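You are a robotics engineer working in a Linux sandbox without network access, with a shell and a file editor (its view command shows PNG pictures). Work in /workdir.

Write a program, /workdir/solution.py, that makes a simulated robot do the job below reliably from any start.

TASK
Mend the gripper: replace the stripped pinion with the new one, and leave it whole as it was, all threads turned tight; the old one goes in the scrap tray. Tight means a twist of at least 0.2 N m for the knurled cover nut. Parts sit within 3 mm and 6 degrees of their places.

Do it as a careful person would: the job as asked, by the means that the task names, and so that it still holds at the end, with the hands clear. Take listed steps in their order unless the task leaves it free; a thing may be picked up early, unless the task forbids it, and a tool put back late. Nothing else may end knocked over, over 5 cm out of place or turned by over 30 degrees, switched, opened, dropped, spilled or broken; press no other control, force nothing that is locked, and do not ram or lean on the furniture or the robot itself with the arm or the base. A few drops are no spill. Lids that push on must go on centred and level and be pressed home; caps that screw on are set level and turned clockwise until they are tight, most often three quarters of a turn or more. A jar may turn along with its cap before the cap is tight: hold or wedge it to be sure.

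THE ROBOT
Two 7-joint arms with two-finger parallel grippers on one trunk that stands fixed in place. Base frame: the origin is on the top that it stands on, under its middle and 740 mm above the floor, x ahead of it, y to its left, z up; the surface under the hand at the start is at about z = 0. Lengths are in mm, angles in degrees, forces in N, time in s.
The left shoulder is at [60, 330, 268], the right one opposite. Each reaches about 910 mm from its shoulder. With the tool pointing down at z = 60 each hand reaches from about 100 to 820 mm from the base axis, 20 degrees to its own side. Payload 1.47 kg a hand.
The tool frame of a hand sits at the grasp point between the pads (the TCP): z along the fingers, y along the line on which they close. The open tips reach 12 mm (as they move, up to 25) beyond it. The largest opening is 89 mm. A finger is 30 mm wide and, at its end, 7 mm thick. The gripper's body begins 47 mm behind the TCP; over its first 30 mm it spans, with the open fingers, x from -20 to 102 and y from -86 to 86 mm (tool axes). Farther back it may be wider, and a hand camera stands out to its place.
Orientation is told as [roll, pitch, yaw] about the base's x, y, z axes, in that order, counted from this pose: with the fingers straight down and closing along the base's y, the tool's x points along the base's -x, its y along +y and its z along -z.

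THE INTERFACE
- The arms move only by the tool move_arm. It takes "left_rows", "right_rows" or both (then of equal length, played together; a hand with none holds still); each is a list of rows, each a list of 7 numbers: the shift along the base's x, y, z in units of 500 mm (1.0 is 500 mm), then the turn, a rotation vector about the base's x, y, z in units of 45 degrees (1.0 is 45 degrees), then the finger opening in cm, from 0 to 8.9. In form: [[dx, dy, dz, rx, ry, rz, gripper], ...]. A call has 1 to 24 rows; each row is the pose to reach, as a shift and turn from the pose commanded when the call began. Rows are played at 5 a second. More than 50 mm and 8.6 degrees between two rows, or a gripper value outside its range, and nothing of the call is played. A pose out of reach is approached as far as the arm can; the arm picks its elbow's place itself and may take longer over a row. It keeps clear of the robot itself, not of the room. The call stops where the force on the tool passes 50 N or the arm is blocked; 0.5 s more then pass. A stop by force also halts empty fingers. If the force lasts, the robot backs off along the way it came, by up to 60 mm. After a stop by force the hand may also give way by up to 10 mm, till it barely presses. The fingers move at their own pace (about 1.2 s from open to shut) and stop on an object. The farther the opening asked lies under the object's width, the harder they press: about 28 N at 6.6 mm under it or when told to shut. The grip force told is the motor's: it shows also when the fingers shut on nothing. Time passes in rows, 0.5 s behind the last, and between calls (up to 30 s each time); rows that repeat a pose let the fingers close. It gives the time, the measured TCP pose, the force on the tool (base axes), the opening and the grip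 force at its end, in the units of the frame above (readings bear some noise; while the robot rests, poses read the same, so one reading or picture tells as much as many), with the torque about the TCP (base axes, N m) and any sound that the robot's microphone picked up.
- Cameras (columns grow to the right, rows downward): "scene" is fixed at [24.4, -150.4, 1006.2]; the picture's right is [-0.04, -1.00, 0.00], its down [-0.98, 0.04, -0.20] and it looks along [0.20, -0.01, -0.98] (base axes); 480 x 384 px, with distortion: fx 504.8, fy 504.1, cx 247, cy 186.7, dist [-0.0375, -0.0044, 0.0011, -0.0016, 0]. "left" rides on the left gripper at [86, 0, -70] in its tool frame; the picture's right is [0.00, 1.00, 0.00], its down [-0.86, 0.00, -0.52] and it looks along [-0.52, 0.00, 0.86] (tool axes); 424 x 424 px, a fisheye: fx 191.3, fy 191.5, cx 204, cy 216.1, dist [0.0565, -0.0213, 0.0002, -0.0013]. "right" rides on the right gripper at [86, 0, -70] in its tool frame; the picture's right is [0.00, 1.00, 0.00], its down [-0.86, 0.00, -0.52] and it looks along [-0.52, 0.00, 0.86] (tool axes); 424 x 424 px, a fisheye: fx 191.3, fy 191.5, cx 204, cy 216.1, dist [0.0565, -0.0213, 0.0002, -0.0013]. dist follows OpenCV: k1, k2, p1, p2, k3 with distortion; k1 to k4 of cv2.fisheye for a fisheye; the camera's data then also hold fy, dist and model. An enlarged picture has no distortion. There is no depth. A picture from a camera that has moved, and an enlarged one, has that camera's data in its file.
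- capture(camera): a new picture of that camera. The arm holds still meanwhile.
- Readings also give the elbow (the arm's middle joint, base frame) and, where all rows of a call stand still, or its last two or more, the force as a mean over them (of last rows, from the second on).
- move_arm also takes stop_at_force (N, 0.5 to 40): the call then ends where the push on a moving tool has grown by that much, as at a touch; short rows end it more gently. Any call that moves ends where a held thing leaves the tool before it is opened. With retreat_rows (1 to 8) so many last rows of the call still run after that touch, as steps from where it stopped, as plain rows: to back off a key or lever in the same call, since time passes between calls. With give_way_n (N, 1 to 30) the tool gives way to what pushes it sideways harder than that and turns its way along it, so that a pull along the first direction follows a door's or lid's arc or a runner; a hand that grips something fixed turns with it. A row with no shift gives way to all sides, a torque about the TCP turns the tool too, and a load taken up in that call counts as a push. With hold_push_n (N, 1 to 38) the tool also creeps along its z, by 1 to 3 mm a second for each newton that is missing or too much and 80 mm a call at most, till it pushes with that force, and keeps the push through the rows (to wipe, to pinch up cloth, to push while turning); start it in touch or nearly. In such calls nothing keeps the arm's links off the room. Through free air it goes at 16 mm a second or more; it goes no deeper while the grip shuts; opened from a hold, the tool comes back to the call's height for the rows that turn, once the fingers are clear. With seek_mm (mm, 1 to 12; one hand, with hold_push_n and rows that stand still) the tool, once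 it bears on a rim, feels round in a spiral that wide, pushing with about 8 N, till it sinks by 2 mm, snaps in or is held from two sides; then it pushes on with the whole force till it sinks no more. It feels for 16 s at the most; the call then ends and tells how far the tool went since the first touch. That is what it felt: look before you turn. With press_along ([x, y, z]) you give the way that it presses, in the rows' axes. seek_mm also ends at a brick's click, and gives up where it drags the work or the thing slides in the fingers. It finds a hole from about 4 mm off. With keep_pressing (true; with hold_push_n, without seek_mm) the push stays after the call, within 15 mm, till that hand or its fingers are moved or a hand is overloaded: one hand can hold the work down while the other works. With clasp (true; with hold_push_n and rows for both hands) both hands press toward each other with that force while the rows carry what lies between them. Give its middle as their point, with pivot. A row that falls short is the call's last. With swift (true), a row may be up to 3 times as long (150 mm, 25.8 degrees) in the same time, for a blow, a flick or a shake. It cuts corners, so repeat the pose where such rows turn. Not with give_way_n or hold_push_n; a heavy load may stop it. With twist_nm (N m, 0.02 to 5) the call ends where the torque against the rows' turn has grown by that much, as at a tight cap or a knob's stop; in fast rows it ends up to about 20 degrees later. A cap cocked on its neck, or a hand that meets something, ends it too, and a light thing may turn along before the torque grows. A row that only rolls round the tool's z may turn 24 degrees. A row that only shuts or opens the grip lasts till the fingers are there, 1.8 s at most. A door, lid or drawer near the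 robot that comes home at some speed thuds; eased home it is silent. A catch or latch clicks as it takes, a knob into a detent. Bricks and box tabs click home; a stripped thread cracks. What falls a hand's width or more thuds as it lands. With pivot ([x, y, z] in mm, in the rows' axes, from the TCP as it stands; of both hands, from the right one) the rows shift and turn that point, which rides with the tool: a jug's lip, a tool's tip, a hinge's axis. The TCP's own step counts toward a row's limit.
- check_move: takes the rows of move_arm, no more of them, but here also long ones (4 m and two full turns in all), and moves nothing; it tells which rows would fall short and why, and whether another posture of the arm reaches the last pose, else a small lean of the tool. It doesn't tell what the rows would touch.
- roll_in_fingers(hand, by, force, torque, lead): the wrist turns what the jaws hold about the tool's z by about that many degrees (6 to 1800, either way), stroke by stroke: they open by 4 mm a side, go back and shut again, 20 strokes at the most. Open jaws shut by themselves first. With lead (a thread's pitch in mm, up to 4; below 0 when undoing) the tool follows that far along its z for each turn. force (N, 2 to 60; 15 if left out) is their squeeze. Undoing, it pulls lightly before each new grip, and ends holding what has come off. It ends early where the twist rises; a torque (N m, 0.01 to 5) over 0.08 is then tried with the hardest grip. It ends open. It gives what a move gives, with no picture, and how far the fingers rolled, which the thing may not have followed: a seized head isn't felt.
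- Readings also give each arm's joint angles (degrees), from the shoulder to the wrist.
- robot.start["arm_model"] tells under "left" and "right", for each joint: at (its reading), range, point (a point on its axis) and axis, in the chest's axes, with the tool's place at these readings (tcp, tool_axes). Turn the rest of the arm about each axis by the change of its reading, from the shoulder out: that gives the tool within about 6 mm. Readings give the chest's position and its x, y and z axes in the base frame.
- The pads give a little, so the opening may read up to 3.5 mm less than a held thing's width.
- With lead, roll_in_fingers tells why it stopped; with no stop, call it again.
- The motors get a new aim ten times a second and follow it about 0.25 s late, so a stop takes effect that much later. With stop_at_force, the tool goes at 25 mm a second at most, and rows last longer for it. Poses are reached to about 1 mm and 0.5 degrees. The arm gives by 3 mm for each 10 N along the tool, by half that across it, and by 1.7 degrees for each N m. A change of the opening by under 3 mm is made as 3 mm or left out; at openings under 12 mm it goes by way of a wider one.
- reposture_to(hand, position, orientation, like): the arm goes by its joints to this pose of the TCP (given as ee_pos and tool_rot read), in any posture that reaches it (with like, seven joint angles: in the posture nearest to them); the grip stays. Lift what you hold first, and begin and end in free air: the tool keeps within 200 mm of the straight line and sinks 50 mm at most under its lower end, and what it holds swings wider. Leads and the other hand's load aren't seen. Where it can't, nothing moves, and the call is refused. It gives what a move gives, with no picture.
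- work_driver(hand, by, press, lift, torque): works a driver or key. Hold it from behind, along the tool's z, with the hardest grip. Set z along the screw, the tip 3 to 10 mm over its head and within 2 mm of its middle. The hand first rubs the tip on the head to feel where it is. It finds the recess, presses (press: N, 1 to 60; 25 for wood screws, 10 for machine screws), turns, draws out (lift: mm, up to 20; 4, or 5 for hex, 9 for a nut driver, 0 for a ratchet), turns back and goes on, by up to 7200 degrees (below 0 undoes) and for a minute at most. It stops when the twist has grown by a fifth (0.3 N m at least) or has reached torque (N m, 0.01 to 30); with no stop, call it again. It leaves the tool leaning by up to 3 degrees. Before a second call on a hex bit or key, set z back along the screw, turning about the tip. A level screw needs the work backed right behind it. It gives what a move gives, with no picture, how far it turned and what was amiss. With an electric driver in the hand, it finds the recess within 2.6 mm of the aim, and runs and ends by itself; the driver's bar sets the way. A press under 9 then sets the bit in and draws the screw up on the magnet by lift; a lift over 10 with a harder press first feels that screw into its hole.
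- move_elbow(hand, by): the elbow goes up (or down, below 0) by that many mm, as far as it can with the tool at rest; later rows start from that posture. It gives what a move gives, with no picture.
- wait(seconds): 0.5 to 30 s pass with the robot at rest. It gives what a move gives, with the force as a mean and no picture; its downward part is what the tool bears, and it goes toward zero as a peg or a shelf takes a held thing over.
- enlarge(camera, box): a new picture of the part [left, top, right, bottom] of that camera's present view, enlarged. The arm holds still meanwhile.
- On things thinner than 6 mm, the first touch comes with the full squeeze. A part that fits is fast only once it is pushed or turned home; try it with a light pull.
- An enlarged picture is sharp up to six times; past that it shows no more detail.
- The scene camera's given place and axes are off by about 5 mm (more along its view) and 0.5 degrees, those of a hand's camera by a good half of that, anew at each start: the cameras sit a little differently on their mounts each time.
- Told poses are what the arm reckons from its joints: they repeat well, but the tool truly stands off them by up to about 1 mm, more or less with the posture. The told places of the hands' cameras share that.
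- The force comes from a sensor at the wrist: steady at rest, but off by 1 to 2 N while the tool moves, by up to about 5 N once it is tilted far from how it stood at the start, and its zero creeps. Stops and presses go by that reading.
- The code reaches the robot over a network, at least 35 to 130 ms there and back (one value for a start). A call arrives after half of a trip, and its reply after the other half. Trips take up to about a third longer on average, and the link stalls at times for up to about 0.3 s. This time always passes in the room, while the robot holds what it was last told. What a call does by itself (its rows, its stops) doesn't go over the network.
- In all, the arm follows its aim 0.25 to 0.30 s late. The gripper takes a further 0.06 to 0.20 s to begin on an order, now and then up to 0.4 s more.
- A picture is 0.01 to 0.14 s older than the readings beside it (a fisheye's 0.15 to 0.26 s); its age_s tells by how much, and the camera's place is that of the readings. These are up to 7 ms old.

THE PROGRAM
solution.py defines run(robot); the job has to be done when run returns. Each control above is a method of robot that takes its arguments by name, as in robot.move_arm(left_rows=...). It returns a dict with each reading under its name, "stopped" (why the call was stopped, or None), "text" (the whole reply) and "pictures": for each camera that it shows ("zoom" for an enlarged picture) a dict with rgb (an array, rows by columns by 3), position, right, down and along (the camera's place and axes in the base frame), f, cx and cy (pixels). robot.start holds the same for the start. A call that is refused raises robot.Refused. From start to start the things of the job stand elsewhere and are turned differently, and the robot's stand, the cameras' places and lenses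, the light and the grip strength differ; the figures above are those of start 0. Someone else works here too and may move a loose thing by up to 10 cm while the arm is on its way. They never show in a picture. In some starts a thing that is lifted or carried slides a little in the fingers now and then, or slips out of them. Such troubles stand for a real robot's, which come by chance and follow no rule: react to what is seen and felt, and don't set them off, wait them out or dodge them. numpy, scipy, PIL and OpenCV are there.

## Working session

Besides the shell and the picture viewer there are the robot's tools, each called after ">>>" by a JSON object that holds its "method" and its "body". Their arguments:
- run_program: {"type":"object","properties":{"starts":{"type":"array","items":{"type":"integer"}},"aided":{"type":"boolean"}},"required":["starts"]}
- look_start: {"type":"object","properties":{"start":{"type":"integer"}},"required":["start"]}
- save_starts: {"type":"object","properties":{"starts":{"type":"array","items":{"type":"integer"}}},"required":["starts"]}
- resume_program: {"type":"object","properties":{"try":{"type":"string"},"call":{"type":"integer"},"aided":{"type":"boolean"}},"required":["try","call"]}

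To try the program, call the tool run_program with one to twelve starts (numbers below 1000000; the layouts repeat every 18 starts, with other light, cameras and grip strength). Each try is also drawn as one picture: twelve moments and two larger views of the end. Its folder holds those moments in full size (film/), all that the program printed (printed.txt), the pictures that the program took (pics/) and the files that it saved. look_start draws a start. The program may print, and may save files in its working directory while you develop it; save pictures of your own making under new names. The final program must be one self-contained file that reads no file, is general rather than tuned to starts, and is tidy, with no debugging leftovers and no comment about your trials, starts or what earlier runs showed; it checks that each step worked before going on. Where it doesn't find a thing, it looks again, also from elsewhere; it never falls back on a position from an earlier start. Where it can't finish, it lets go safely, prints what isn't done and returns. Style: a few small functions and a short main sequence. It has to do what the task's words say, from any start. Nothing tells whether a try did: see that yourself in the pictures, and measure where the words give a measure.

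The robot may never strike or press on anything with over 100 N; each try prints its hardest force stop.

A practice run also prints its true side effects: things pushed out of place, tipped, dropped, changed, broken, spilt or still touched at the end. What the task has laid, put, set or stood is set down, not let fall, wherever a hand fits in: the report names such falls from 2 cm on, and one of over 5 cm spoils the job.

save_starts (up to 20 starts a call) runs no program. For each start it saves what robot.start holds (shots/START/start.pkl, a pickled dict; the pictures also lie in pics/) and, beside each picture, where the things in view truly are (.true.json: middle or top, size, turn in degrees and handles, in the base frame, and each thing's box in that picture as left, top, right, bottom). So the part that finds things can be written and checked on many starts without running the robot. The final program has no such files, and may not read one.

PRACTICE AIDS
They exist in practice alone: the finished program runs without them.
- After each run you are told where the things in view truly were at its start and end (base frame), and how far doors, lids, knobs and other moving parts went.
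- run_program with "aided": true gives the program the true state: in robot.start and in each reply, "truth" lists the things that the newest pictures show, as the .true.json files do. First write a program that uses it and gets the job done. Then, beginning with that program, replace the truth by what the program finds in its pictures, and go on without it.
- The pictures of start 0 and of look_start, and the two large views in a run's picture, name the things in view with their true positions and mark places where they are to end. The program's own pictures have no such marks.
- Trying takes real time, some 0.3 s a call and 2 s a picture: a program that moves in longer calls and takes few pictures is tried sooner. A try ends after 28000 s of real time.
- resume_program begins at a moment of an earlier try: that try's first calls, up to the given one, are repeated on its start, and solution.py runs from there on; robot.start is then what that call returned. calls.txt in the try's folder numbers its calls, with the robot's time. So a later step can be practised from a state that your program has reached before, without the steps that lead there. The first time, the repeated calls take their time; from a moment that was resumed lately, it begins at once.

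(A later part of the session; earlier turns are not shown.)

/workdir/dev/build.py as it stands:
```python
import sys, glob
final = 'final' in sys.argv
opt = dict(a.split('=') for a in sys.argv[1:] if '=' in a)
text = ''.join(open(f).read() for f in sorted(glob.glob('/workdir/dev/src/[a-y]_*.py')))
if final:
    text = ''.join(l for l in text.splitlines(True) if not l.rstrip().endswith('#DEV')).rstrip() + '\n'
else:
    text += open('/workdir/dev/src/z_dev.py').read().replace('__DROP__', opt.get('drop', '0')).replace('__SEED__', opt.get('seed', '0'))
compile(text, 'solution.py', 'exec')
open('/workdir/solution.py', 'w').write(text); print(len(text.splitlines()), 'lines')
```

```bash
cd /workdir/dev; cat src/d_job.py
```

```text
# ---------------------------------------------------------------- looking round

def overviews(bench, hand, centre):
    """Pictures from high up: from over the centre first, then from places round it."""
    for shift in ([0, 0, 0], [0, -170, 0], [0, 170, 0], [150, -170, 0], [150, 170, 0], [-100, 0, 0]):
        poses = [level(at_height(centre + shift, z), yaw) * level([ahead, 0, 0])
                 for yaw, ahead, z in product((0, 45, -45, 90, -90), (86, 0), (HIGH + 50, HIGH))]
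        stops = [hand.stop_at(pose) for pose in poses if STRETCH - 30 < span(pose.place, hand.shoulder) < REACH[1]]
        try:
            travel(bench, hand, [stop for stop in stops if abs(hand.winding(stop)) < WRIST])
        except NoWay:
            continue
        yield hand.look()


def find_gearbox(bench):
    """Its rough pose: from the first pictures, or else from new ones."""
    ahead = np.array([300.0, 0, 0])
    first = bench.robot.start['pictures']
    for pic in chain((first[name] for name in ('left', 'right', 'scene')),
                     *(overviews(bench, hand, ahead + [0, 150 * hand.sign, 0]) for hand in bench.hands)):
        pose = spot_gearbox(pic, ahead)
        if pose:
            return pose
    raise Trouble('the gripper to be mended is not to be seen')


def views_round(bench, hand, centre, radius):
    """Enlarged pictures of a place, with the camera on different sides of it."""
    pics = []
    for winding, height in ((-110, 40), (-35, 0), (40, 30), (115, 0)):
        place = at_height(centre, CRUISE + height)
        with suppress(NoWay):
            travel(bench, hand, [np.array([*place, hand.easy_yaw(place) + winding + off, 0]) for off in (0, 20, -20, 40)])
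            pics.append(hand.look(centre, radius))
    return pics


def survey(bench):
    """Finds everything, chooses the arm that does the work and calibrates its camera."""
    for hand in bench.hands:
        hand.follow(with_height(hand.stop, HIGH + 70))
    bench.gearbox = find_gearbox(bench)
    if not bench.worker.reaches(bench.gearbox.place, STUD_OFFSET):
        bench.worker, bench.helper = bench.helper, bench.worker
    hand = bench.worker
    park(bench, bench.helper)
    for overview in overviews(bench, hand, bench.gearbox.place):
        bench.gearbox = spot_gearbox(overview, bench.gearbox.place) or bench.gearbox
        bench.leaflet = spot_leaflet(overview, bench.gearbox.place) or bench.leaflet
        bench.notice(overview)
        if bench.tray and bench.leaflet:
            break
    if not bench.tray:
        raise Trouble('the scrap tray is not to be seen')
    hand.fingers(60)
    hand.mount, bench.gearbox = calibrate(views_round(bench, hand, bench.gearbox.place, 75), bench.gearbox)
    hand.slack = 5
    dev_log('CAL', hand.mount, bench.gearbox.place, bench.gearbox.yaw, 'tray', bench.tray.pose.place, 'leaflet', bench.leaflet and bench.leaflet.pose.place)  #DEV
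    bench.list_parts()
    bench.notice(remounted(overview, hand.mount))


def sees(hand, part, reach):
    """Looks closely at where the part should be; true, and its pose is taken, if it is there."""
    kind = part.kind
    pic = hand.look(part.pose.place - kind.height / 2 * UP, kind.half[1] + reach + 8)
    pose, score = measure(pic, kind, part.pose, reach, swing=min(kind.period / 2, 11.25))
    if score > GOOD_FIT:
        part.pose = pose
    return score > GOOD_FIT


def sits_at(hand, part, place):
    """Lets go of the part and looks closely at it; true if it sits at that place on the gearbox."""
    hand.open_for(part)
    hand.rise(50)
    pic = hand.look(place, part.kind.half[1] + 16)
    pose, score = measure(pic, part.kind, level(place, part.pose.yaw), 4, depth=14, swing=min(part.kind.period / 2, 6))
    if score > GOOD_FIT:
        part.pose = pose
    sight = (place - pic['position']) / np.linalg.norm(place - pic['position'])
    across, along = np.linalg.norm(np.cross(pose.place - place, sight)), (pose.place - place) @ sight
    dev_log('SITS', part.kind.name, 'across', across, 'along', along)  #DEV
    if score < GOOD_FIT or across > 2 or abs(along) > 4:
        return False
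    part.pose = level(place, pose.yaw)
    return True


def locate(bench, hand, part):
    """Looks from several sides round where the part should be; true, and its pose is taken, if it lies there anyhow."""
    centre = at_height(part.pose.place, 50)
    pics = views_round(bench, hand, centre, 150)
    if len(pics) < 2:
        return False
    table = TopView(hand.look(), centre).table
    places = (grid(centre * FLAT, 115, 5).reshape(-1, 1, 3) + np.arange(5, 125, 5)[:, None] * UP).reshape(-1, 3)
    others = [box for other in bench.parts if other.pose and other is not part for box in boxes_at(other.pose, other.kind.solids)]
    places = places[np.all([box.distance(places) > 3 for box in others + [bench.leaflet] if box], axis=0)]
    pose = lying_pose([TopView(pic, centre, 190, 1.0, table) for pic in pics], part.kind, places)
    part.pose = pose or part.pose
    return bool(pose)


def guesses(bench, hand, part):
    """Where to look for a part: where it was, then wherever a wider view shows something like it."""
    centre = bench.gearbox.place
    if part.pose:
        centre = part.pose.place
        yield part.pose
    for pic in chain(overviews(bench, hand, centre), overviews(bench, hand, bench.gearbox.place)):
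        bench.notice(pic)
        yield from bench.sightings(pic, part)[:2]


# ---------------------------------------------------------------- handling

def square_grips(bench, hand, part):
    """The stops at which the upright hand takes the standing part, the best first: the cover lengthwise if there is room."""
    def stops(step, backs):
        poses = any_yaw(part.pose.place + part.kind.grip * UP, step, part.pose.yaw)
        return ranked(bench, hand, [pose * level([back, 0, 0]) for back in backs for pose in poses], but=part)

    if part is bench.cover:
        yield from stops(180, [0])
    yield from stops(7.5, [0, -6] if part is bench.new else [0])


def righting_lean(hold):
    """The lean of the hand in which a part that is held so stands straightest."""
    return min(LEANS, key=lambda lean: (leaning(lean) * hold).tilt + 0.05 * abs(lean))


def leaning_grips(bench, hand, part):
    """The stops at which the hand takes the part across its handle however it lies, those first that let it be righted."""
    handle = part.handle
    across, along, axis = handle.pose.turn.as_matrix().T
    point = handle.pose.place + along * np.sign(along[2]) * (abs(along[2]) > 0.3) * max(handle.half[1] - 20, 0)
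    spins = any_yaw(point, 7.5)
    lines = np.array([pose.turn.apply([0, 1, 0]) for pose in spins])
    skews = abs(lines @ axis) if handle.half[0] == handle.half[1] else np.linalg.norm(np.cross(lines, across), axis=1)
    poses = []
    for lean in (0, -20, 20, -30, 40, 60):
        sink = leaning(lean)([[15, 0, -25], [-15, 0, -25]])[:, 2].min()
        offset = leaning(lean) * level([-15 * np.sin(np.radians(lean)), 0, 14])
        offset.place[2] = max(offset.place[2], handle.corners()[:, 2].min() + 2 - point[2] - sink)
        poses += [pose * offset for pose, skew in zip(spins, skews) if skew < skews.min() + 0.15]

    def effort(stop):
        hold = pose_at(stop).inverse() * part.pose
        return max((leaning(righting_lean(hold)) * hold).tilt, 20) // 15, abs(stop[4])

    yield from sorted(ranked(bench, hand, poses, but=part), key=effort)


def close_in(hand, goal):
    """Lowers the open fingers to the stop; false if they meet something."""
    hand.follow(raised(goal, 30))
    if hand.follow(goal, step=4, stop_at_force=6):
        hand.rise(40)
        return False
    return True


def reach_for(bench, hand, part):
    """Brings the open fingers round the standing part; false if it does not stand where it was thought to."""
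    hand.open_for(part)
    travel(bench, hand, (with_height(stop, CRUISE) for stop in square_grips(bench, hand, part)))
    if not sees(hand, part, 16):
        return False
    seen = part.pose
    goal = travel(bench, hand, chain(square_grips(bench, hand, part), leaning_grips(bench, hand, part)), hover=50, but=part)
    return sees(hand, part, 5) and close_in(hand, moved_to(goal, goal[:3] + part.pose.place - seen.place))


def reach_for_fallen(bench, hand, part):
    """The same for a part that may lie any way up, on the table or on something."""
    if not locate(bench, hand, part):
        return False
    kind, middle = part.kind, part.pose(part.kind.bulk[0])
    if abs(part.pose.tilt - 90) > 70 and middle[2] < kind.height + 5:
        floor = TRAY_FLOOR * bench.in_tray(middle)
        part.pose = level(at_height(middle, floor + kind.height), part.pose.yaw)
        if reach_for(bench, hand, part):
            return True
        part.pose = level(at_height(middle, floor), part.pose.yaw) * leaning(180)
    hand.open_for(part)
    return close_in(hand, travel(bench, hand, leaning_grips(bench, hand, part), hover=50, but=part))


def lift(hand, part):
    """Draws the gripped part straight up; false if a light pull does not free it."""
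    hold = hand.pose.inverse() * part.pose
    hand.load, hand.hold = part, Pose(hold.place * [1, 0, 1], hold.turn)
    start = hand.stop
    if hand.is_held_back() or hand.rise(part.kind.entry + 7, step=4, stop_at_force=12):
        hand.follow(start, step=4, stop_at_force=12)
        hand.load = None
    return hand.load is part


def pick_up(bench, hand, part):
    """Picks the part up from about where it is thought to be; false if it is not there or does not come."""
    for _ in range(2):
        if not (part.pose.tilt < 1 and reach_for(bench, hand, part) or reach_for_fallen(bench, hand, part)):
            break
        if hand.shut_on(part) and lift(hand, part):
            return True
        hand.fingers(max(hand.width, part.width) + 2 * hand.slack)
    return False


def take(bench, hand, part):
    """Finds the part and picks it up. What lies out of the hand's reach, the other arm brings nearer."""
    for guess in islice(guesses(bench, hand, part), TRIES):
        part.pose = guess
        if hand is bench.worker and not hand.reaches(guess.place):
            with_helper(bench, part, set_between)
        with suppress(NoWay):
            if pick_up(bench, hand, part):
                return
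    raise Trouble(f'the {part.kind.name} could not be picked up')


def carry(bench, hand, part, deliver):
    """Takes the part and delivers it. One that is lost on the way is taken again; one held askew is first stood up."""
    for _ in range(2 * TRIES):
        try:
            if hand.load is not part:
                take(bench, hand, part)
            if hand.hold.tilt > 4:
                set_aside(bench, hand)
            elif deliver(bench, hand):
                return
        except Slipped as slip:
            print(slip)
    raise Trouble(f'the {part.kind.name} could not be brought to its place')


def with_helper(bench, part, deliver):
    withdraw(bench, bench.worker)
    carry(bench, bench.helper, part, deliver)
    withdraw(bench, bench.helper)
    park(bench, bench.helper)


def hover_over(bench, hand, spots, height, but=None):
    """Brings the held part that high over the first of the spots on which it can be stood; returns the stop for that."""
    lean = righting_lean(hand.hold)
    offset = Pose(-at_height(leaning(lean)(hand.hold.place), -hand.depth(lean)), pitched(lean))
    stops = (ranked(bench, hand, [pose * offset for pose in any_yaw(spot)], but)[:12 if lean else 6] for spot in spots)
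    return travel(bench, hand, chain.from_iterable(stops), height, but)


def set_down(bench, hand, goal):
    """Lowers the held part until it touches and lets go; true if it is then seen standing there."""
    hand.follow(raised(goal, 16), step=28)
    if not hand.follow(raised(goal, -15), step=1.5, stop_at_force=3):
        raise Trouble(f'the {hand.load.kind.name} does not come to stand')
    part = hand.release()
    place = part.pose.place
    part.pose = level(at_height(place, part.kind.height + TRAY_FLOOR * bench.in_tray(place)), part.pose.yaw)
    hand.rise(50)
    return sees(hand, part, 10)


def free_spots(bench, hands):
    """Places on the table that these hands reach with ease, with much room and near the gearbox, the best first."""
    spots = grid(at_height(bench.gearbox.place, 0), 400, 20).reshape(-1, 3)
    apart = [span(spots, hand.pose.place) > 270 for hand in bench.hands if not hand.load]
    spots = spots[np.all([spots[:, 0] > 90, *apart, *(hand.reaches(spots, 35) for hand in hands)], axis=0)]
    cramped = sum(np.maximum(STRETCH - span(spots, hand.shoulder), 0) for hand in hands)
    merit = np.minimum(bench.room(spots), 110) - 0.1 * span(spots, bench.gearbox.place) - 0.2 * cramped
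    return spots[np.argsort(-merit)[:80:8]]


def set_aside(bench, hand, hands=None):
    for _ in range(TRIES):
        goal = hover_over(bench, hand, free_spots(bench, hands or [hand]), LOW)
        bench.notice(hand.look())
        if bench.gaps(hand, [goal]).min() > 0:
            return set_down(bench, hand, goal)
    raise Trouble(f'there is no room for the {hand.load.kind.name}')


def set_between(bench, hand):
    return set_aside(bench, hand, bench.hands)


def to_tray(bench, hand):
    for _ in range(TRIES):
        spots = [at_height(bench.tray.pose([x, y, 0]), TRAY_FLOOR) for x, y in product((0, 15, -15), (0, 30, -30))]
        goal = hover_over(bench, hand, [spot for spot in spots if hand.reaches(spot)], 100, but=bench.tray)
        bench.tray = spot_tray(hand.look(), goal[:3]) or bench.tray
        if bench.in_tray(goal[:3], 26):
            return set_down(bench, hand, goal)
    raise Trouble('the scrap tray is not to be found')


def see_hold(hand):
    """Measures how the part lies in the fingers; false if it does not show upright."""
    kind, guess = hand.load.kind, hand.pose * hand.hold
    pic = hand.look(guess.place - kind.height / 2 * UP, kind.half[1] + 14)
    pose, score = measure(pic, replace(kind, outline=kind.shaded), guess, 4, depth=8, swing=4 * (kind is COVER),
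                          hiders=boxes_at(hand.pose, hand.solids()[:2]))
    dev_log('HOLD', hand.hold.place, hand.hold.yaw, '->', (hand.pose.inverse() * pose).place, (hand.pose.inverse() * pose).yaw)  #DEV
    if score > GOOD_FIT:
        hold = hand.pose.inverse() * pose
        hand.hold = level(hold.place, hold.yaw)
    return score > GOOD_FIT


def touch_down(hand, goal):
    """Lowers the held part until it touches; returns how far over the goal the hand then is."""
    hand.follow(with_height(hand.stop, goal[2] - 5), step=1.2, stop_at_force=5)
    dev_log('TOUCH', hand.load.kind.name, 'off', hand.stop - goal)  #DEV
    return hand.stop[2] - goal[2]


def feel_home(hand, goal):
    """Lowers the held part, feeling for its shaft or studs and for the gaps of the racks; true if it goes on."""
    kind = hand.load.kind
    if touch_down(hand, goal) > 0.65 * kind.entry:
        hand.seek()
        dev_log('SEEK', kind.name, 'off', hand.stop - goal)  #DEV
    for yaw in (4, -8, 12, -16, 20):
        if kind is NEW_PINION and abs(hand.stop[2] - goal[2] - RACK_HEIGHT) < 3:
            hand.follow(hand.stop_for(hand.pose * hand.hold * level(2 * UP, yaw)))
            touch_down(hand, goal)
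    return hand.stop[2] - goal[2] < 0.65 * kind.entry


def put_on(bench, hand, fit):
    """Brings the held part over its seat and fits it from there; if that fails, the part is set aside."""
    part, kind = hand.load, hand.load.kind
    seats = any_yaw(part.seat.place, max(kind.period, 15), part.seat.yaw)
    stops = ranked(bench, hand, [seat * hand.hold.inverse() for seat in seats])
    hovers = [raised(stop, kind.entry + 16) for stop in stops
              if abs(hand.winding(stop)) < WRIST - FIRST_TURN * (kind is NUT) and bench.gaps(hand, [stop], with_load=False).min() > 0]
    if hovers:
        hover = travel(bench, hand, hovers)
        seat = level(part.seat.place, (pose_at(hover) * hand.hold).yaw)
        for _ in range(3):
            if not see_hold(hand):
                break
            goal = hand.stop_for(seat)
            hand.follow(raised(goal, kind.entry + 8))
            hand.follow(raised(goal, kind.entry + 3))
            if fit(hand, goal):
                return True
            hand.follow(with_height(hand.stop, hover[2]), step=8)
    set_aside(bench, hand)
    return False


def to_seat(bench, hand):
    """Puts the held pinion or cover on; true if it is then seen to sit there."""
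    part = hand.load
    return put_on(bench, hand, feel_home) and sits_at(hand, hand.release(), part.seat.place)


# ---------------------------------------------------------------- the nuts

def new_grip(hand, nut, turns, direction):
    """Grips the nut, so many turns up its thread, wound back for a stroke in that direction; returns its length."""
    top = at_height(nut.seat.place, COVER_TOP + THREAD_PITCH * np.clip(turns, 0, THREAD_TURNS))
    nut.pose = level(top)
    hand.open_for(nut)
    hand.roll(-direction * hand.roll_room(-direction))
    hand.follow(moved_to(hand.stop, top + NUT.grip * UP))
    stroke = hand.roll_room(direction)
    if not hand.shut_on(nut) or stroke < 150:
        raise Trouble('the nut cannot be turned')
    return stroke


def unscrew(bench, nut):
    """Turns the nut until a light pull lifts it, and keeps it in the fingers."""
    hand, turns = bench.worker, 0.0
    if not any(reach_for(bench, hand, nut) for _ in range(TRIES)):
        raise Trouble('the nut cannot be gripped')
    for _ in range(STROKES):
        stroke = new_grip(hand, nut, turns, 1)
        hand.roll(stroke)
        turns += stroke / 360
        nut.pose = level(hand.pose.place - NUT.grip * UP)
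        if turns > THREAD_TURNS - 0.1 and lift(hand, nut):
            return
    raise Trouble('the nut does not come off')


def start_thread(hand, goal):
    """Feels the held nut onto its stud and gives it a first turn; lets go, and is true, if it then withstands a pull."""
    touch_down(hand, goal)
    hand.seek()
    dev_log('SEEK nut off', hand.stop - goal)  #DEV
    hand.follow(hand.stop_for(hand.pose * hand.hold * level(np.zeros(3), -FIRST_TURN)))
    if not hand.is_held_back():
        return False
    nut = hand.release()
    hand.follow(moved_to(hand.stop, nut.seat.place + NUT.grip * UP))
    return True


def to_stud(bench, hand):
    return put_on(bench, hand, start_thread)


def run_down(hand, nut):
    """Turns the started nut until it bears on the cover; false if it never does."""
    turns = THREAD_TURNS
    for _ in range(STROKES):
        stroke = new_grip(hand, nut, turns, -1)
        hand.rise(-THREAD_PITCH)
        if hand.roll(-stroke, twist_nm=0.13):
            dev_log('BEARS in the stroke from', turns)  #DEV
            return True
        turns -= stroke / 360
        if turns < -2:
            break
    return False


def tighten(hand, nut):
    """Turns the nut until the pads slip, then grips it anew; true if it withstands a tight twist."""
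    hand.roll(55 - new_grip(hand, nut, 0, -1), twist_nm=TOO_TIGHT)
    hand.open_for(nut)
    hand.rest()
    idle = hand.twist
    hand.shut_on(nut)
    hand.rest()
    dev_log('TWIST idle', idle, 'gripped', hand.twist)  #DEV
    return hand.roll(-48, pace=4, twist_nm=max(TIGHT + idle - hand.twist, 0.1))


def fit_nut(bench, nut):
    """Puts the nut on and screws it down; true if it ends on the cover and tight."""
    hand = bench.worker
    for _ in range(TRIES):
        carry(bench, hand, nut, to_stud)
        tight = run_down(hand, nut) and any(tighten(hand, nut) for _ in range(TRIES))
        if sits_at(hand, nut, at_height(nut.seat.place, COVER_TOP)):
            return tight
        unscrew(bench, nut)
    return False


# ---------------------------------------------------------------- the job

def take_off_nuts(bench):
    for nut in bench.nuts:
        try:
            unscrew(bench, nut)
        except Slipped as slip:
            print(slip)
        carry(bench, bench.worker, nut, set_aside)


def take_off_cover(bench):
    carry(bench, bench.worker, bench.cover, set_aside)


def scrap_old_pinion(bench):
    try:
        carry(bench, bench.worker, bench.old, to_tray)
    except NoWay:
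        carry(bench, bench.worker, bench.old, set_between)
        with_helper(bench, bench.old, to_tray)


def fit_new_pinion(bench):
    carry(bench, bench.worker, bench.new, to_seat)


def fit_cover(bench):
    carry(bench, bench.worker, bench.cover, to_seat)


def fit_nuts(bench):
    if not all([fit_nut(bench, nut) for nut in bench.nuts]):
        raise Trouble('a nut does not get tight')


def check_tray(bench):
    for pic in islice(overviews(bench, bench.worker, bench.tray.pose.place), 1):
        bench.notice(pic)
    if not bench.in_tray(bench.old.pose.place):
        scrap_old_pinion(bench)


def let_go(bench):
    """Sets down whatever is still held and takes the hands away."""
    for hand in bench.hands:
        try:
            if hand.load:
                set_aside(bench, hand)
            if hand is bench.worker and bench.gearbox:
                hand.fingers(min(hand.width + 10, 89))
                withdraw(bench, hand)
        except (Trouble, bench.robot.Refused) as trouble:
            print(f'The {hand.side} hand could not be taken away: {trouble}')


def run(robot):
    robot = DevRobot(robot)  #DEV
    bench = Bench(robot)
    steps = [survey, take_off_nuts, take_off_cover, scrap_old_pinion, fit_new_pinion, fit_cover, fit_nuts, check_tray]
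    try:
        while steps:
            dev_log('==== STEP', steps[0].__name__)  #DEV
            steps[0](bench)
            steps.pop(0)
    except (Trouble, robot.Refused) as trouble:
        dev_trace()  #DEV
        print(f'Stopped: {trouble}. Not done:', ', '.join(step.__name__.replace('_', ' ') for step in steps))
    let_go(bench)
```

```bash
cd /workdir/dev; cat src/z_dev.py; cat lg.sh sub.py fake.py; ls /workdir /workdir/runs | head -100
```

```text
import pickle, traceback, time
np.set_printoptions(precision=2, suppress=True, linewidth=200)
_LOG = open('log.txt', 'w'); _N = [0]; _TRUTH = [None]
DEV_LIMIT = 1400
class Watchdog(BaseException):
    pass
def dev_log(*a):
    print(*[round(float(x), 2) if isinstance(x, (float, np.floating)) else x for x in a], file=_LOG, flush=True)
def dev_trace():
    dev_log(traceback.format_exc())
class DevRobot:
    def __init__(self, robot):
        self._r, self.start, self.Refused, self._n, self._t0 = robot, robot.start, robot.Refused, 0, robot.start['t']
    def __getattr__(self, name):
        def call(**kw):
            self._n += 1
            d = getattr(self._r, name)(**kw)
            if 'truth' in d and name in ('capture', 'enlarge'): _TRUTH[0] = d['truth']
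            if name == 'capture':
                pickle.dump(d['pictures'], open(f'wide{self._n:04d}.pkl', 'wb'))
            if name == 'check_move':
                if 'every row is in reach' not in d['text']: dev_log(f'  [{self._n} check]', d['text'][:200].replace('\n', ' '))
            elif name in ('move_arm', 'reposture_to'):
                s = kw.get('hand') or ('left' if 'left_rows' in kw else 'right')
                extra = [l[:150] for l in d['text'].split('\n') if l and not l.startswith(('t:', 'left_', 'right_', 'chest', 'hardest press', 'stops so far')) and 'allow a turn' not in l]
                rows = kw.get(s + '_rows', [[0] * 7]); g = {k: round(v, 2) for k, v in kw.items() if k in ('twist_nm', 'stop_at_force', 'seek_mm')}
                dev_log(f"  [{self._n} {s[0]} n{len(rows)} o{rows[-1][6] * 10:.0f} {g or ''}] t={d['t']} {d[s+'_ee_pos']} r={d[s+'_tool_rot']} w={d[s+'_width']} g={d[s+'_grasp_force']} F={d[s+'_contact_force']} Tz={d[s+'_wrist_torque'][2]} J={[round(v) for v in d[s+'_joint angles']]} j7={d[s+'_joint angles'][6]} E={[round(v) for v in d[s+'_elbow']]}", *extra)
            if d.get('t', 0) - self._t0 > DEV_LIMIT or self._n > 1.3 * DEV_LIMIT:
                dev_trace(); raise Watchdog()
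            return d
        return call
def dev_truth(kind, pose):
    tr = _TRUTH[0]
    if not tr: return ''
    things = tr if isinstance(tr, list) else [t for v in tr.values() for t in (v['things'] if isinstance(v, dict) else v)]
    word = {'nut': 'cover nut', 'cover': 'gear cover', 'closed gearbox': 'gear cover'}.get(kind.name, kind.name)
    like = [t for t in things if word in t['name'] and 'centre' in t]
    if not like: return 'TRUE -'
    t = min(like, key=lambda t: span(t['centre'], pose.place))
    return f"TRUE {t['centre'][:2]} top {t['foot_top_z'][1]} yaw {t['yaw']} tilt {t['tilt']}"
def dev_fit(pic, kind, guess, pose, score, outline, options):
    _N[0] += 1; name = f"fit{_N[0]:03d}"
    dev_log('FIT', name, kind.name, 'guess', guess.place, guess.yaw, '->', pose.place, pose.yaw, 'score', score, dev_truth(kind, pose))
    flat = lambda p: (p.place, p.turn.as_quat())
    options = dict(options, hiders=[(flat(b.pose), b.half) for b in options.get('hiders', ())])
    pickle.dump(dict(pic=pic, kind=kind.name, guess=flat(guess), pose=flat(pose), options=options), open(name + '.pkl', 'wb'))
    im = pic['rgb'][:, :, ::-1].copy()
    for p in project(pic, pose(outline[:, 0])):
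        if np.isfinite(p).all() and abs(p).max() < 2000: cv2.circle(im, tuple(int(v) for v in p * 16), 12, (0, 0, 255), -1, cv2.LINE_AA, 4)
    cv2.putText(im, f'{kind.name} {score:.2f}', (3, 30), 0, 0.5, (0, 255, 255), 1)
    cv2.imwrite(name + '.jpg', im)


def dev_lying(views, masks, kind, pose, shares, places):
    _N[0] += 1; name = f"lie{_N[0]:03d}"
    centre = pose([0, 0, -kind.height / 2])
    dev_log('LYING', name, kind.name, 'centre', centre, 'tilt', pose.tilt, 'axis', pose.turn.apply(UP), 'yaw', pose.yaw, 'shares', np.array(shares), dev_truth(kind, level(centre)))
    pickle.dump(dict(views=[dict(tint=v.tint.astype(np.float16), eye=v.eye, corner=v.points[0, 0], cell=v.cell) for v in views], kind=kind.name, places=places.astype(np.float32), truth=_TRUTH[0]), open(name + '.pkl', 'wb'))
    tiles = []
    for view, mask in zip(views, masks):
        t = np.nan_to_num(view.tint)
        im = np.clip(np.stack([110 - 150 * t[..., 1], 110 + 0 * t[..., 0], 110 + 150 * t[..., 0]], -1), 0, 255).astype(np.uint8)
        im[mask > 0] = 255
        for box in boxes_at(pose, kind.solids):
            cv2.polylines(im, [cv2.convexHull((16 * view.cells(box.corners())).astype(np.int32))], True, (0, 0, 255), 1, cv2.LINE_AA, 4)
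        tiles.append(im)
    cv2.imwrite(name + '.jpg', np.hstack(tiles))

DEV_DROP = __DROP__
_play, _RNG, _DROPS = Hand.play, [None], [0]
def dev_play(self, path, **guards):
    if _RNG[0] is None: _RNG[0] = np.random.default_rng(int(self.robot.start['pictures']['left']['rgb'].sum()) + __SEED__)
    rng = _RNG[0]
    if self.load and not guards and len(path) > 9 and self.hold.tilt < 4 and abs(np.array(path)[:, :2] - self.stop[:2]).max() > 40 \
            and not getattr(self.load, 'spared', 0) and rng.random() < DEV_DROP:
        seat = _BENCH[0].gearbox.place
        near = [k for k in range(1, len(path)) if 15 < span(path[k][:3], seat) < 95]
        k = rng.choice(near) if near and rng.random() < 0.7 else rng.integers(1, len(path))
        _play(self, path[:k + 1])
        part, lean = self.load, rng.choice([0, 0, 0, 40, 60, -30])
        if lean:
            up = [raised(self.stop, 25), raised(self.stop, 25) + [0, 0, 0, 0, lean]]
            if _BENCH[0].gaps(self, spaced(up, 10, 5)).min() > 4 and self.can_follow(up): self.follow(*up)
            else: lean = 0
        dev_log('DEVDROP', part.kind.name, self.stop, 'lean', lean)
        part.spared = 1
        rows = lambda o: {self.side + '_rows': [[0, 0, 0, 0, 0, 0, o / 10]] * 2}
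        self.robot.move_arm(**rows(self.width + 14))
        return self.read(self.robot.move_arm(**rows(0)))
    return _play(self, path, **guards)
_BENCH = [None]
if DEV_DROP:
    Hand.play = dev_play
    _init, _carry = Bench.__init__, carry
    def dev_init(self, robot): _init(self, robot); _BENCH[0] = self
    def carry(bench, hand, part, deliver):
        part.spared = 0
        _carry(bench, hand, part, deliver)
    Bench.__init__ = dev_init
    DEV_LIMIT = 3500
#!/bin/bash
# usage: lg.sh run_start from_regex [n lines]
grep -v 'check\]' /workdir/runs/$1/log.txt | sed -e 's/ j7=[-0-9.]*//' -e 's/ g=[0-9.]*//' -e 's/ E=\[[^]]*\]//' -e 's/ Tz=[-0-9.]*//' -e 's/stopped in row/STOP/' -e 's/(left hand): the force on the tool/f/' | cut -c1-${4:-200} | sed -n "/$2/,\$p" | head -${3:-60}
def sub(f, old, new):
    f = {'a': 'a_head', 'b': 'b_see', 'c': 'c_hand', 'd': 'd_job', 'z': 'z_dev'}[f]; f = f'/workdir/dev/src/{f}.py'
    t = open(f).read(); assert t.count(old) == 1, (f, old[:60], t.count(old)); open(f, 'w').write(t.replace(old, new))
import pickle, os, numpy as np
os.chdir('/tmp')
import importlib.util
spec = importlib.util.spec_from_file_location('S', '/workdir/solution.py'); S = importlib.util.module_from_spec(spec)
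import sys; sys.modules['S'] = S; spec.loader.exec_module(S)
class Fake:
    class Refused(Exception): pass
    def __init__(s, n): s.start = pickle.load(open(f'/workdir/shots/{n}/start.pkl', 'rb'))
def bench(n, gearbox, yaw=90):
    b = S.Bench(Fake(n)); b.gearbox = S.level([*gearbox, 101], yaw); b.list_parts()
    pic = b.robot.start['pictures']
    for name in ('scene', 'left'):
        b.tray = S.spot_tray(pic[name], b.gearbox.place) or b.tray
        b.leaflet = S.spot_leaflet(pic[name], b.gearbox.place) or b.leaflet
    for h in b.hands: h.slack = 5
    return b
/workdir:
dev
pics
runs
shots
solution.py
start0

/workdir/runs:
002_start1
003_start0
004_start0
005_start0
006_start0
007_start0
008_start0
008_start4
008_start5
009_start11
009_start14
009_start4
010_start0
010_start1
010_start10
010_start13
010_start14
010_start16
010_start17
010_start3
010_start4
010_start6
010_start8
010_start9
011_start11
011_start13
011_start4
011_start9
012_start9
013_start9
014_start9
015_start0
015_start1
015_start10
015_start11
015_start2
015_start3
015_start4
015_start5
015_start6
015_start7
015_start8
015_start9
016_start0
016_start10
016_start2
016_start4
017_start2
018_start2
019_start2
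020_start2
021_start2
022_start2
023_start0
024_start0
024_start13
024_start2
024_start4
025_start0
025_start1
025_start3
025_start5
025_start6
025_start7
025_start8
025_start9
026_start2
027_start0
027_start1
027_start10
027_start11
027_start12
027_start14
027_start15
027_start16
027_start17
027_start7
027_start8
027_start9
028_start0
029_start0
```

```bash
cd /workdir/dev; python3 build.py
```

```text
1468 lines
```

>>> {"method": "run_program", "body": {"starts": [14,2], "aided": true}}

```text
start 14: the program ran to its end; ended at 454 s after 1042 calls; force stops 0; side effects: none; picture: runs/030_start14/film.png
truly, at the start (base frame, mm): gripper jaw middle [248.0, -202.0, 105.0], turned -90.0 degrees; gripper jaw middle [262.0, -258.0, 105.0], turned 90.0 degrees; new pinion middle [129.0, -232.0, 13.0], turned 9.0 degrees; gear cover middle [255.0, -230.0, 91.0], turned -90.0 degrees; knurled cover nut middle [208.0, -230.0, 93.0], turned -90.0 degrees; knurled cover nut middle [302.0, -230.0, 93.0], turned -90.0 degrees; stripped pinion middle [255.0, -230.0, 83.0], turned -90.0 degrees; scrap top [343.0, 35.0, 4.0], turned -103.0 degrees; leaflet middle [485.0, -335.0, 133.0], turned -89.0 degrees; scrap tray middle [343.0, 35.0, 14.0], turned -103.0 degrees
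truly, at the end (base frame, mm): gripper jaw middle [248.0, -202.0, 105.0], turned -90.0 degrees; gripper jaw middle [262.0, -258.0, 105.0], turned 90.0 degrees; new pinion middle [155.0, -281.0, 13.0], turned 25.0 degrees; gear cover middle [235.0, -70.0, 10.0], turned 0.0 degrees; knurled cover nut middle [115.0, -130.0, 8.0], turned 126.0 degrees; knurled cover nut middle [175.0, -31.0, 8.0], turned 161.0 degrees; stripped pinion middle [346.0, 38.0, 17.0], turned -45.0 degrees; scrap top [343.0, 35.0, 4.0], turned -103.0 degrees; leaflet middle [485.0, -335.0, 133.0], turned -89.0 degrees; scrap tray middle [343.0, 35.0, 14.0], turned -103.0 degrees
Stopped: the new pinion could not be picked up. Not done: fit new pinion, fit cover, fit nuts, check tray
The left hand could not be taken away: the left hand finds no way there

start 2: the program ran to its end; ended at 766 s after 597 calls; force stops 0; side effects: none; picture: runs/030_start2/film.png
truly, at the start (base frame, mm): gripper jaw middle [298.0, -52.0, 105.0], turned -90.0 degrees; gripper jaw middle [312.0, -108.0, 105.0], turned 90.0 degrees; new pinion middle [189.0, -214.0, 13.0], turned 69.0 degrees; gear cover middle [305.0, -80.0, 91.0], turned -90.0 degrees; knurled cover nut middle [258.0, -80.0, 93.0], turned -90.0 degrees; knurled cover nut middle [352.0, -80.0, 93.0], turned -90.0 degrees; stripped pinion middle [305.0, -80.0, 83.0], turned -90.0 degrees; scrap top [228.0, 182.0, 4.0], turned -69.0 degrees; leaflet middle [559.0, -22.0, 133.0], turned -87.0 degrees; scrap tray middle [228.0, 182.0, 14.0], turned -69.0 degrees
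truly, at the end (base frame, mm): gripper jaw middle [298.0, -52.0, 105.0], turned -90.0 degrees; gripper jaw middle [312.0, -108.0, 105.0], turned 90.0 degrees; new pinion middle [305.0, -80.0, 83.0], turned 46.0 degrees; gear cover middle [304.0, -80.0, 91.0], turned -90.0 degrees; knurled cover nut middle [258.0, -80.0, 93.0], turned 165.0 degrees; knurled cover nut middle [352.0, -80.0, 93.0], turned -180.0 degrees; stripped pinion middle [228.0, 180.0, 17.0], turned -44.0 degrees; scrap top [228.0, 182.0, 4.0], turned -69.0 degrees
```

```bash
cd /workdir/dev; ./lg.sh 030_start14 'STEP fit_new' 90 220
```

```text
==== STEP fit_new_pinion
  [307 l n24 o26 ] t=353.9 [230.4, -149.6, 200.5] r=[0.1, -0.2, 14.3] w=25.9 F=[-0.1, -0.3, -0.1] J=[64, 9, 7, 111, -2, 61, -94]
  [309 l n11 o26 ] t=356.7 [124.7, -228.1, 198.9] r=[0.4, 0.2, -49.3] w=25.9 F=[0.0, -0.2, -0.6] J=[70, 20, 15, 97, -6, 64, -142]
  [310 l n1 o0 ] t=357.7 [124.8, -228.1, 198.7] r=[0.3, 0.0, -49.2] w=25.9 F=[-0.1, 0.0, -0.4] J=[79, 19, 5, 97, -2, 64, -144]
  [312 l n1 o26 ] t=358.6 [124.8, -228.1, 199.7] r=[-0.2, 0.0, -49.2] w=25.9 F=[-0.2, 0.0, -0.5] J=[79, 19, 6, 98, -2, 64, -145]
FIT fit017 new pinion guess [ 128.65 -232.52   26.  ] 18.43 -> [ 129.03 -232.28   26.  ] 31.05 score 0.71 TRUE [129.0, -232.0] top 26.0 yaw 9.0 tilt 0
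  [567 l n17 o26 ] t=391.4 [128.7, -231.6, 200.2] r=[0.1, -30.0, -52.7] w=25.9 F=[0.2, 0.0, -0.2] J=[84, 6, 2, 123, -35, 30, -119]
  [569 l n3 o26 ] t=392.7 [127.9, -232.2, 91.9] r=[0.1, -30.0, -52.7] w=25.9 F=[-0.5, -0.4, 0.2] J=[90, 19, -7, 124, -52, 17, -101]
FIT fit018 new pinion guess [ 129.03 -232.28   26.  ] 31.05 -> [ 129.82 -232.45   26.  ] 30.98 score 0.71 TRUE [129.0, -232.0] top 26.0 yaw 9.0 tilt 0
  [572 l n1 o26 ] t=394.7 [130.0, -232.5, 71.6] r=[-0.2, -29.8, -52.3] w=25.9 F=[0.0, -0.5, -0.1] J=[91, 22, -8, 124, -55, 14, -97]
  [573 l n8 o26 {'stop_at_force': 6}] t=396.9 [129.2, -231.9, 40.4] r=[-0.2, -30.3, -52.4] w=25.9 F=[-0.1, -0.6, 0.0] J=[94, 27, -12, 122, -63, 11, -88]
  [574 l n1 o0 ] t=398.3 [129.4, -231.9, 40.4] r=[-0.2, -30.3, -52.4] w=0.0 F=[-0.1, -0.4, 0.1] J=[94, 27, -12, 122, -63, 11, -88]
  [575 l n1 o26 ] t=399.7 [129.4, -231.9, 40.3] r=[-0.2, -30.2, -52.4] w=25.9 F=[-0.3, -0.6, 0.1] J=[94, 27, -12, 122, -63, 11, -88]
  [604 l n20 o26 ] t=407.2 [125.3, -227.8, 200.7] r=[0.1, 0.1, -51.8] w=25.9 F=[-0.3, -0.3, -0.3] J=[80, 19, 4, 97, -2, 64, -147]
  [606 l n1 o26 ] t=408.1 [127.1, -228.0, 199.4] r=[0.1, 0.1, -51.2] w=25.9 F=[-0.1, -0.5, 0.0] J=[80, 19, 4, 97, -2, 64, -147]
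FIT fit019 new pinion guess [ 129.82 -232.45   26.  ] 30.98 -> [ 146.24 -248.77   26.  ] 36.83 score 0.03 TRUE [155.0, -281.0] top 26.0 yaw 25.0 tilt 0
Traceback (most recent call last):
  File "solution.py", line 1362, in run
    steps[0](bench)
    ~~~~~~~~^^^^^^^
  File "solution.py", line 1323, in fit_new_pinion
    carry(bench, bench.worker, bench.new, to_seat)
    ~~~~~^^^^^^^^^^^^^^^^^^^^^^^^^^^^^^^^^^^^^^^^^
  File "solution.py", line 1081, in carry
    take(bench, hand, part)
    ~~~~^^^^^^^^^^^^^^^^^^^
  File "solution.py", line 1073, in take
    raise Trouble(f'the {part.kind.name} could not be picked up')
<run_path>.Trouble: the new pinion could not be picked up

  [976 l n1 o36 ] t=445.9 [127.0, -228.0, 199.4] r=[0.1, 0.1, -51.2] w=36.0 F=[0.0, -0.5, 0.1] J=[80, 19, 4, 97, -2, 64, -147]
```

View /workdir/runs/030_start14/film.png

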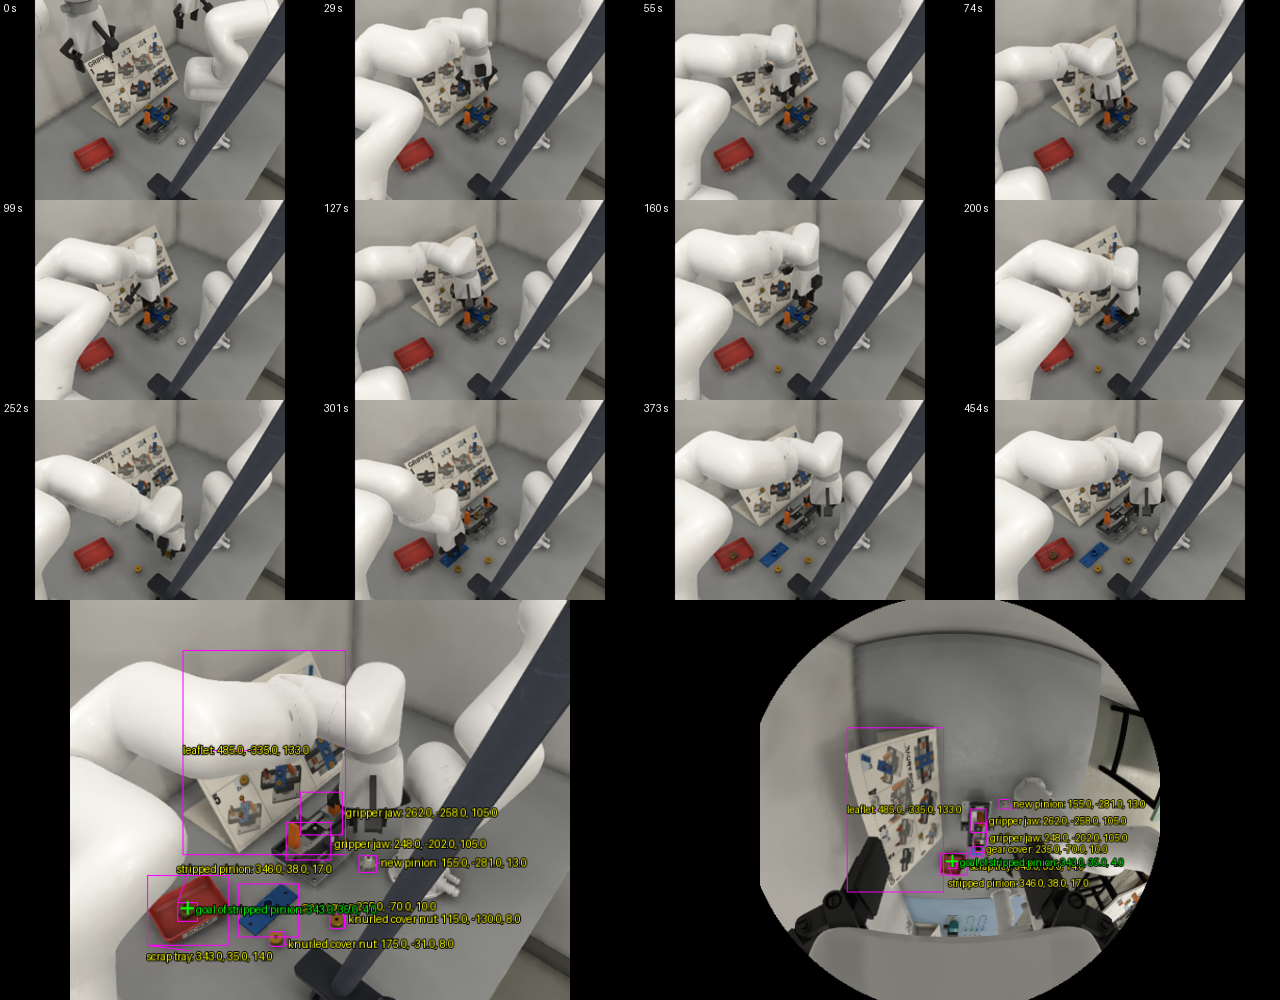

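```bash
cd /workdir/runs; for d in 030_start14 030_start2; do ls -l --time-style=full-iso $d | awk '{print $7, $9}' | sort | sed -n '1,200p' | cut -c1-8,19- | tr '\n' ';' ; echo; echo; done; grep 'check\]' 030_start14/log.txt | cut -d']' -f2 | cut -c1-130 | sed 's/[0-9]\+/N/g' | sort | uniq -c | sort -rn | head
```

```text
 ;00:00:00 calls.txt;00:00:00 film.png;00:43:46 solution.py;00:43:55 wide0011.pkl;00:44:18 fit001.pkl;00:44:18 fit001.jpg;00:44:19 fit002.pkl;00:44:19 fit002.jpg;00:44:20 fit003.pkl;00:44:20 fit003.jpg;00:44:21 fit004.pkl;00:44:21 fit004.jpg;00:44:31 fit005.pkl;00:44:31 fit005.jpg;00:44:36 fit006.pkl;00:44:36 fit006.jpg;00:46:14 wide0117.pkl;00:46:23 fit007.pkl;00:46:23 fit007.jpg;00:46:30 fit008.pkl;00:46:30 fit008.jpg;00:46:35 fit009.pkl;00:46:35 fit009.jpg;00:48:08 wide0199.pkl;00:48:17 fit010.pkl;00:48:17 fit010.jpg;00:48:24 fit011.pkl;00:48:24 fit011.jpg;00:48:29 fit012.pkl;00:48:29 fit012.jpg;00:48:53 wide0235.pkl;00:49:01 fit013.pkl;00:49:01 fit013.jpg;00:49:08 fit014.pkl;00:49:08 fit014.jpg;00:49:14 fit015.pkl;00:49:14 fit015.jpg;00:49:33 wide0269.pkl;00:49:42 fit016.pkl;00:49:42 fit016.jpg;00:50:24 fit017.pkl;00:50:24 fit017.jpg;00:58:49 fit018.pkl;00:58:49 fit018.jpg;00:59:20 pics;00:59:20 fit019.pkl;00:59:20 fit019.jpg;01:07:57 log.txt;01:07:57 printed.txt;01:08:20 film;

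 ;00:00:00 calls.txt;00:00:00 film.png;00:43:46 solution.py;00:43:46 printed.txt;00:43:57 wide0010.pkl;00:44:19 fit001.pkl;00:44:19 fit001.jpg;00:44:20 fit002.pkl;00:44:20 fit002.jpg;00:44:21 fit003.pkl;00:44:21 fit003.jpg;00:44:22 fit004.pkl;00:44:22 fit004.jpg;00:44:32 fit005.pkl;00:44:32 fit005.jpg;00:44:37 fit006.pkl;00:44:37 fit006.jpg;00:46:14 wide0115.pkl;00:46:24 fit007.pkl;00:46:24 fit007.jpg;00:46:30 fit008.pkl;00:46:30 fit008.jpg;00:46:36 fit009.pkl;00:46:36 fit009.jpg;00:48:10 wide0197.pkl;00:48:19 fit010.pkl;00:48:19 fit010.jpg;00:48:25 fit011.pkl;00:48:25 fit011.jpg;00:48:30 fit012.pkl;00:48:30 fit012.jpg;00:48:50 wide0230.pkl;00:49:00 fit013.pkl;00:49:00 fit013.jpg;00:49:06 fit014.pkl;00:49:06 fit014.jpg;00:49:12 fit015.pkl;00:49:12 fit015.jpg;00:49:30 wide0264.pkl;00:49:40 fit016.pkl;00:49:40 fit016.jpg;00:49:46 fit017.pkl;00:49:46 fit017.jpg;00:49:53 fit018.pkl;00:49:53 fit018.jpg;00:50:14 fit019.pkl;00:50:14 fit019.jpg;00:50:31 fit020.pkl;00:50:31 fit020.jpg;00:50:39 fit021.pkl;00:50:39 fit021.jpg;00:50:45 fit022.pkl;00:50:45 fit022.jpg;00:51:04 fit023.pkl;00:51:04 fit023.jpg;00:51:16 fit024.pkl;00:51:16 fit024.jpg;00:51:21 fit025.pkl;00:51:21 fit025.jpg;00:51:28 fit026.pkl;00:51:28 fit026.jpg;00:51:47 fit027.pkl;00:51:47 fit027.jpg;00:54:14 fit028.pkl;00:54:14 fit028.jpg;00:54:23 fit029.pkl;00:54:23 fit029.jpg;00:54:29 fit030.pkl;00:54:29 fit030.jpg;00:54:48 fit031.pkl;00:54:48 fit031.jpg;00:56:51 fit032.pkl;00:56:51 fit032.jpg;00:56:58 pics;00:56:58 wide0589.pkl;00:57:06 log.txt;00:57:39 film;

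    413  left hand would fall short: row N, N, N, N, N, N, N, N, N, N, N, N, N, N, N, N, N, N (row N: the arm would meet the othe
     63  left hand would fall short: row N, N, N (row N: the arm would meet the other arm; short by N.N mm and N.N degrees; another post
     35  left hand would fall short: row N, N, N, N, N, N, N, N, N, N, N, N, N, N, N, N, N (row N: the arm would meet the other a
     34  left hand would fall short: row N, N (row N: the arm would meet the other arm; short by N.N mm and N.N degrees; another posture
     26  left hand would fall short: row N, N, N, N (row N: the arm would meet the other arm; short by N.N mm and N.N degrees; another p
     21  left hand would fall short: row N, N, N, N, N (row N: the arm would meet the other arm; short by N.N mm and N.N degrees; anothe
     17  left hand would fall short: row N, N, N, N, N, N (row N: the arm would meet the other arm; short by N.N mm and N.N degrees; ano
     12  left hand would fall short: row N, N, N, N, N, N, N, N, N, N (row N: the arm would meet the other arm; short by N.N mm and N.N
     12  left hand would fall short: row N, N, N, N, N, N, N (row N: the arm would meet the other arm; short by N.N mm and N.N degrees; 
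     12  left hand would fall short: row N, N (row N: the arm would meet the other arm; short by N.N mm and N.N degrees; no clear post
```

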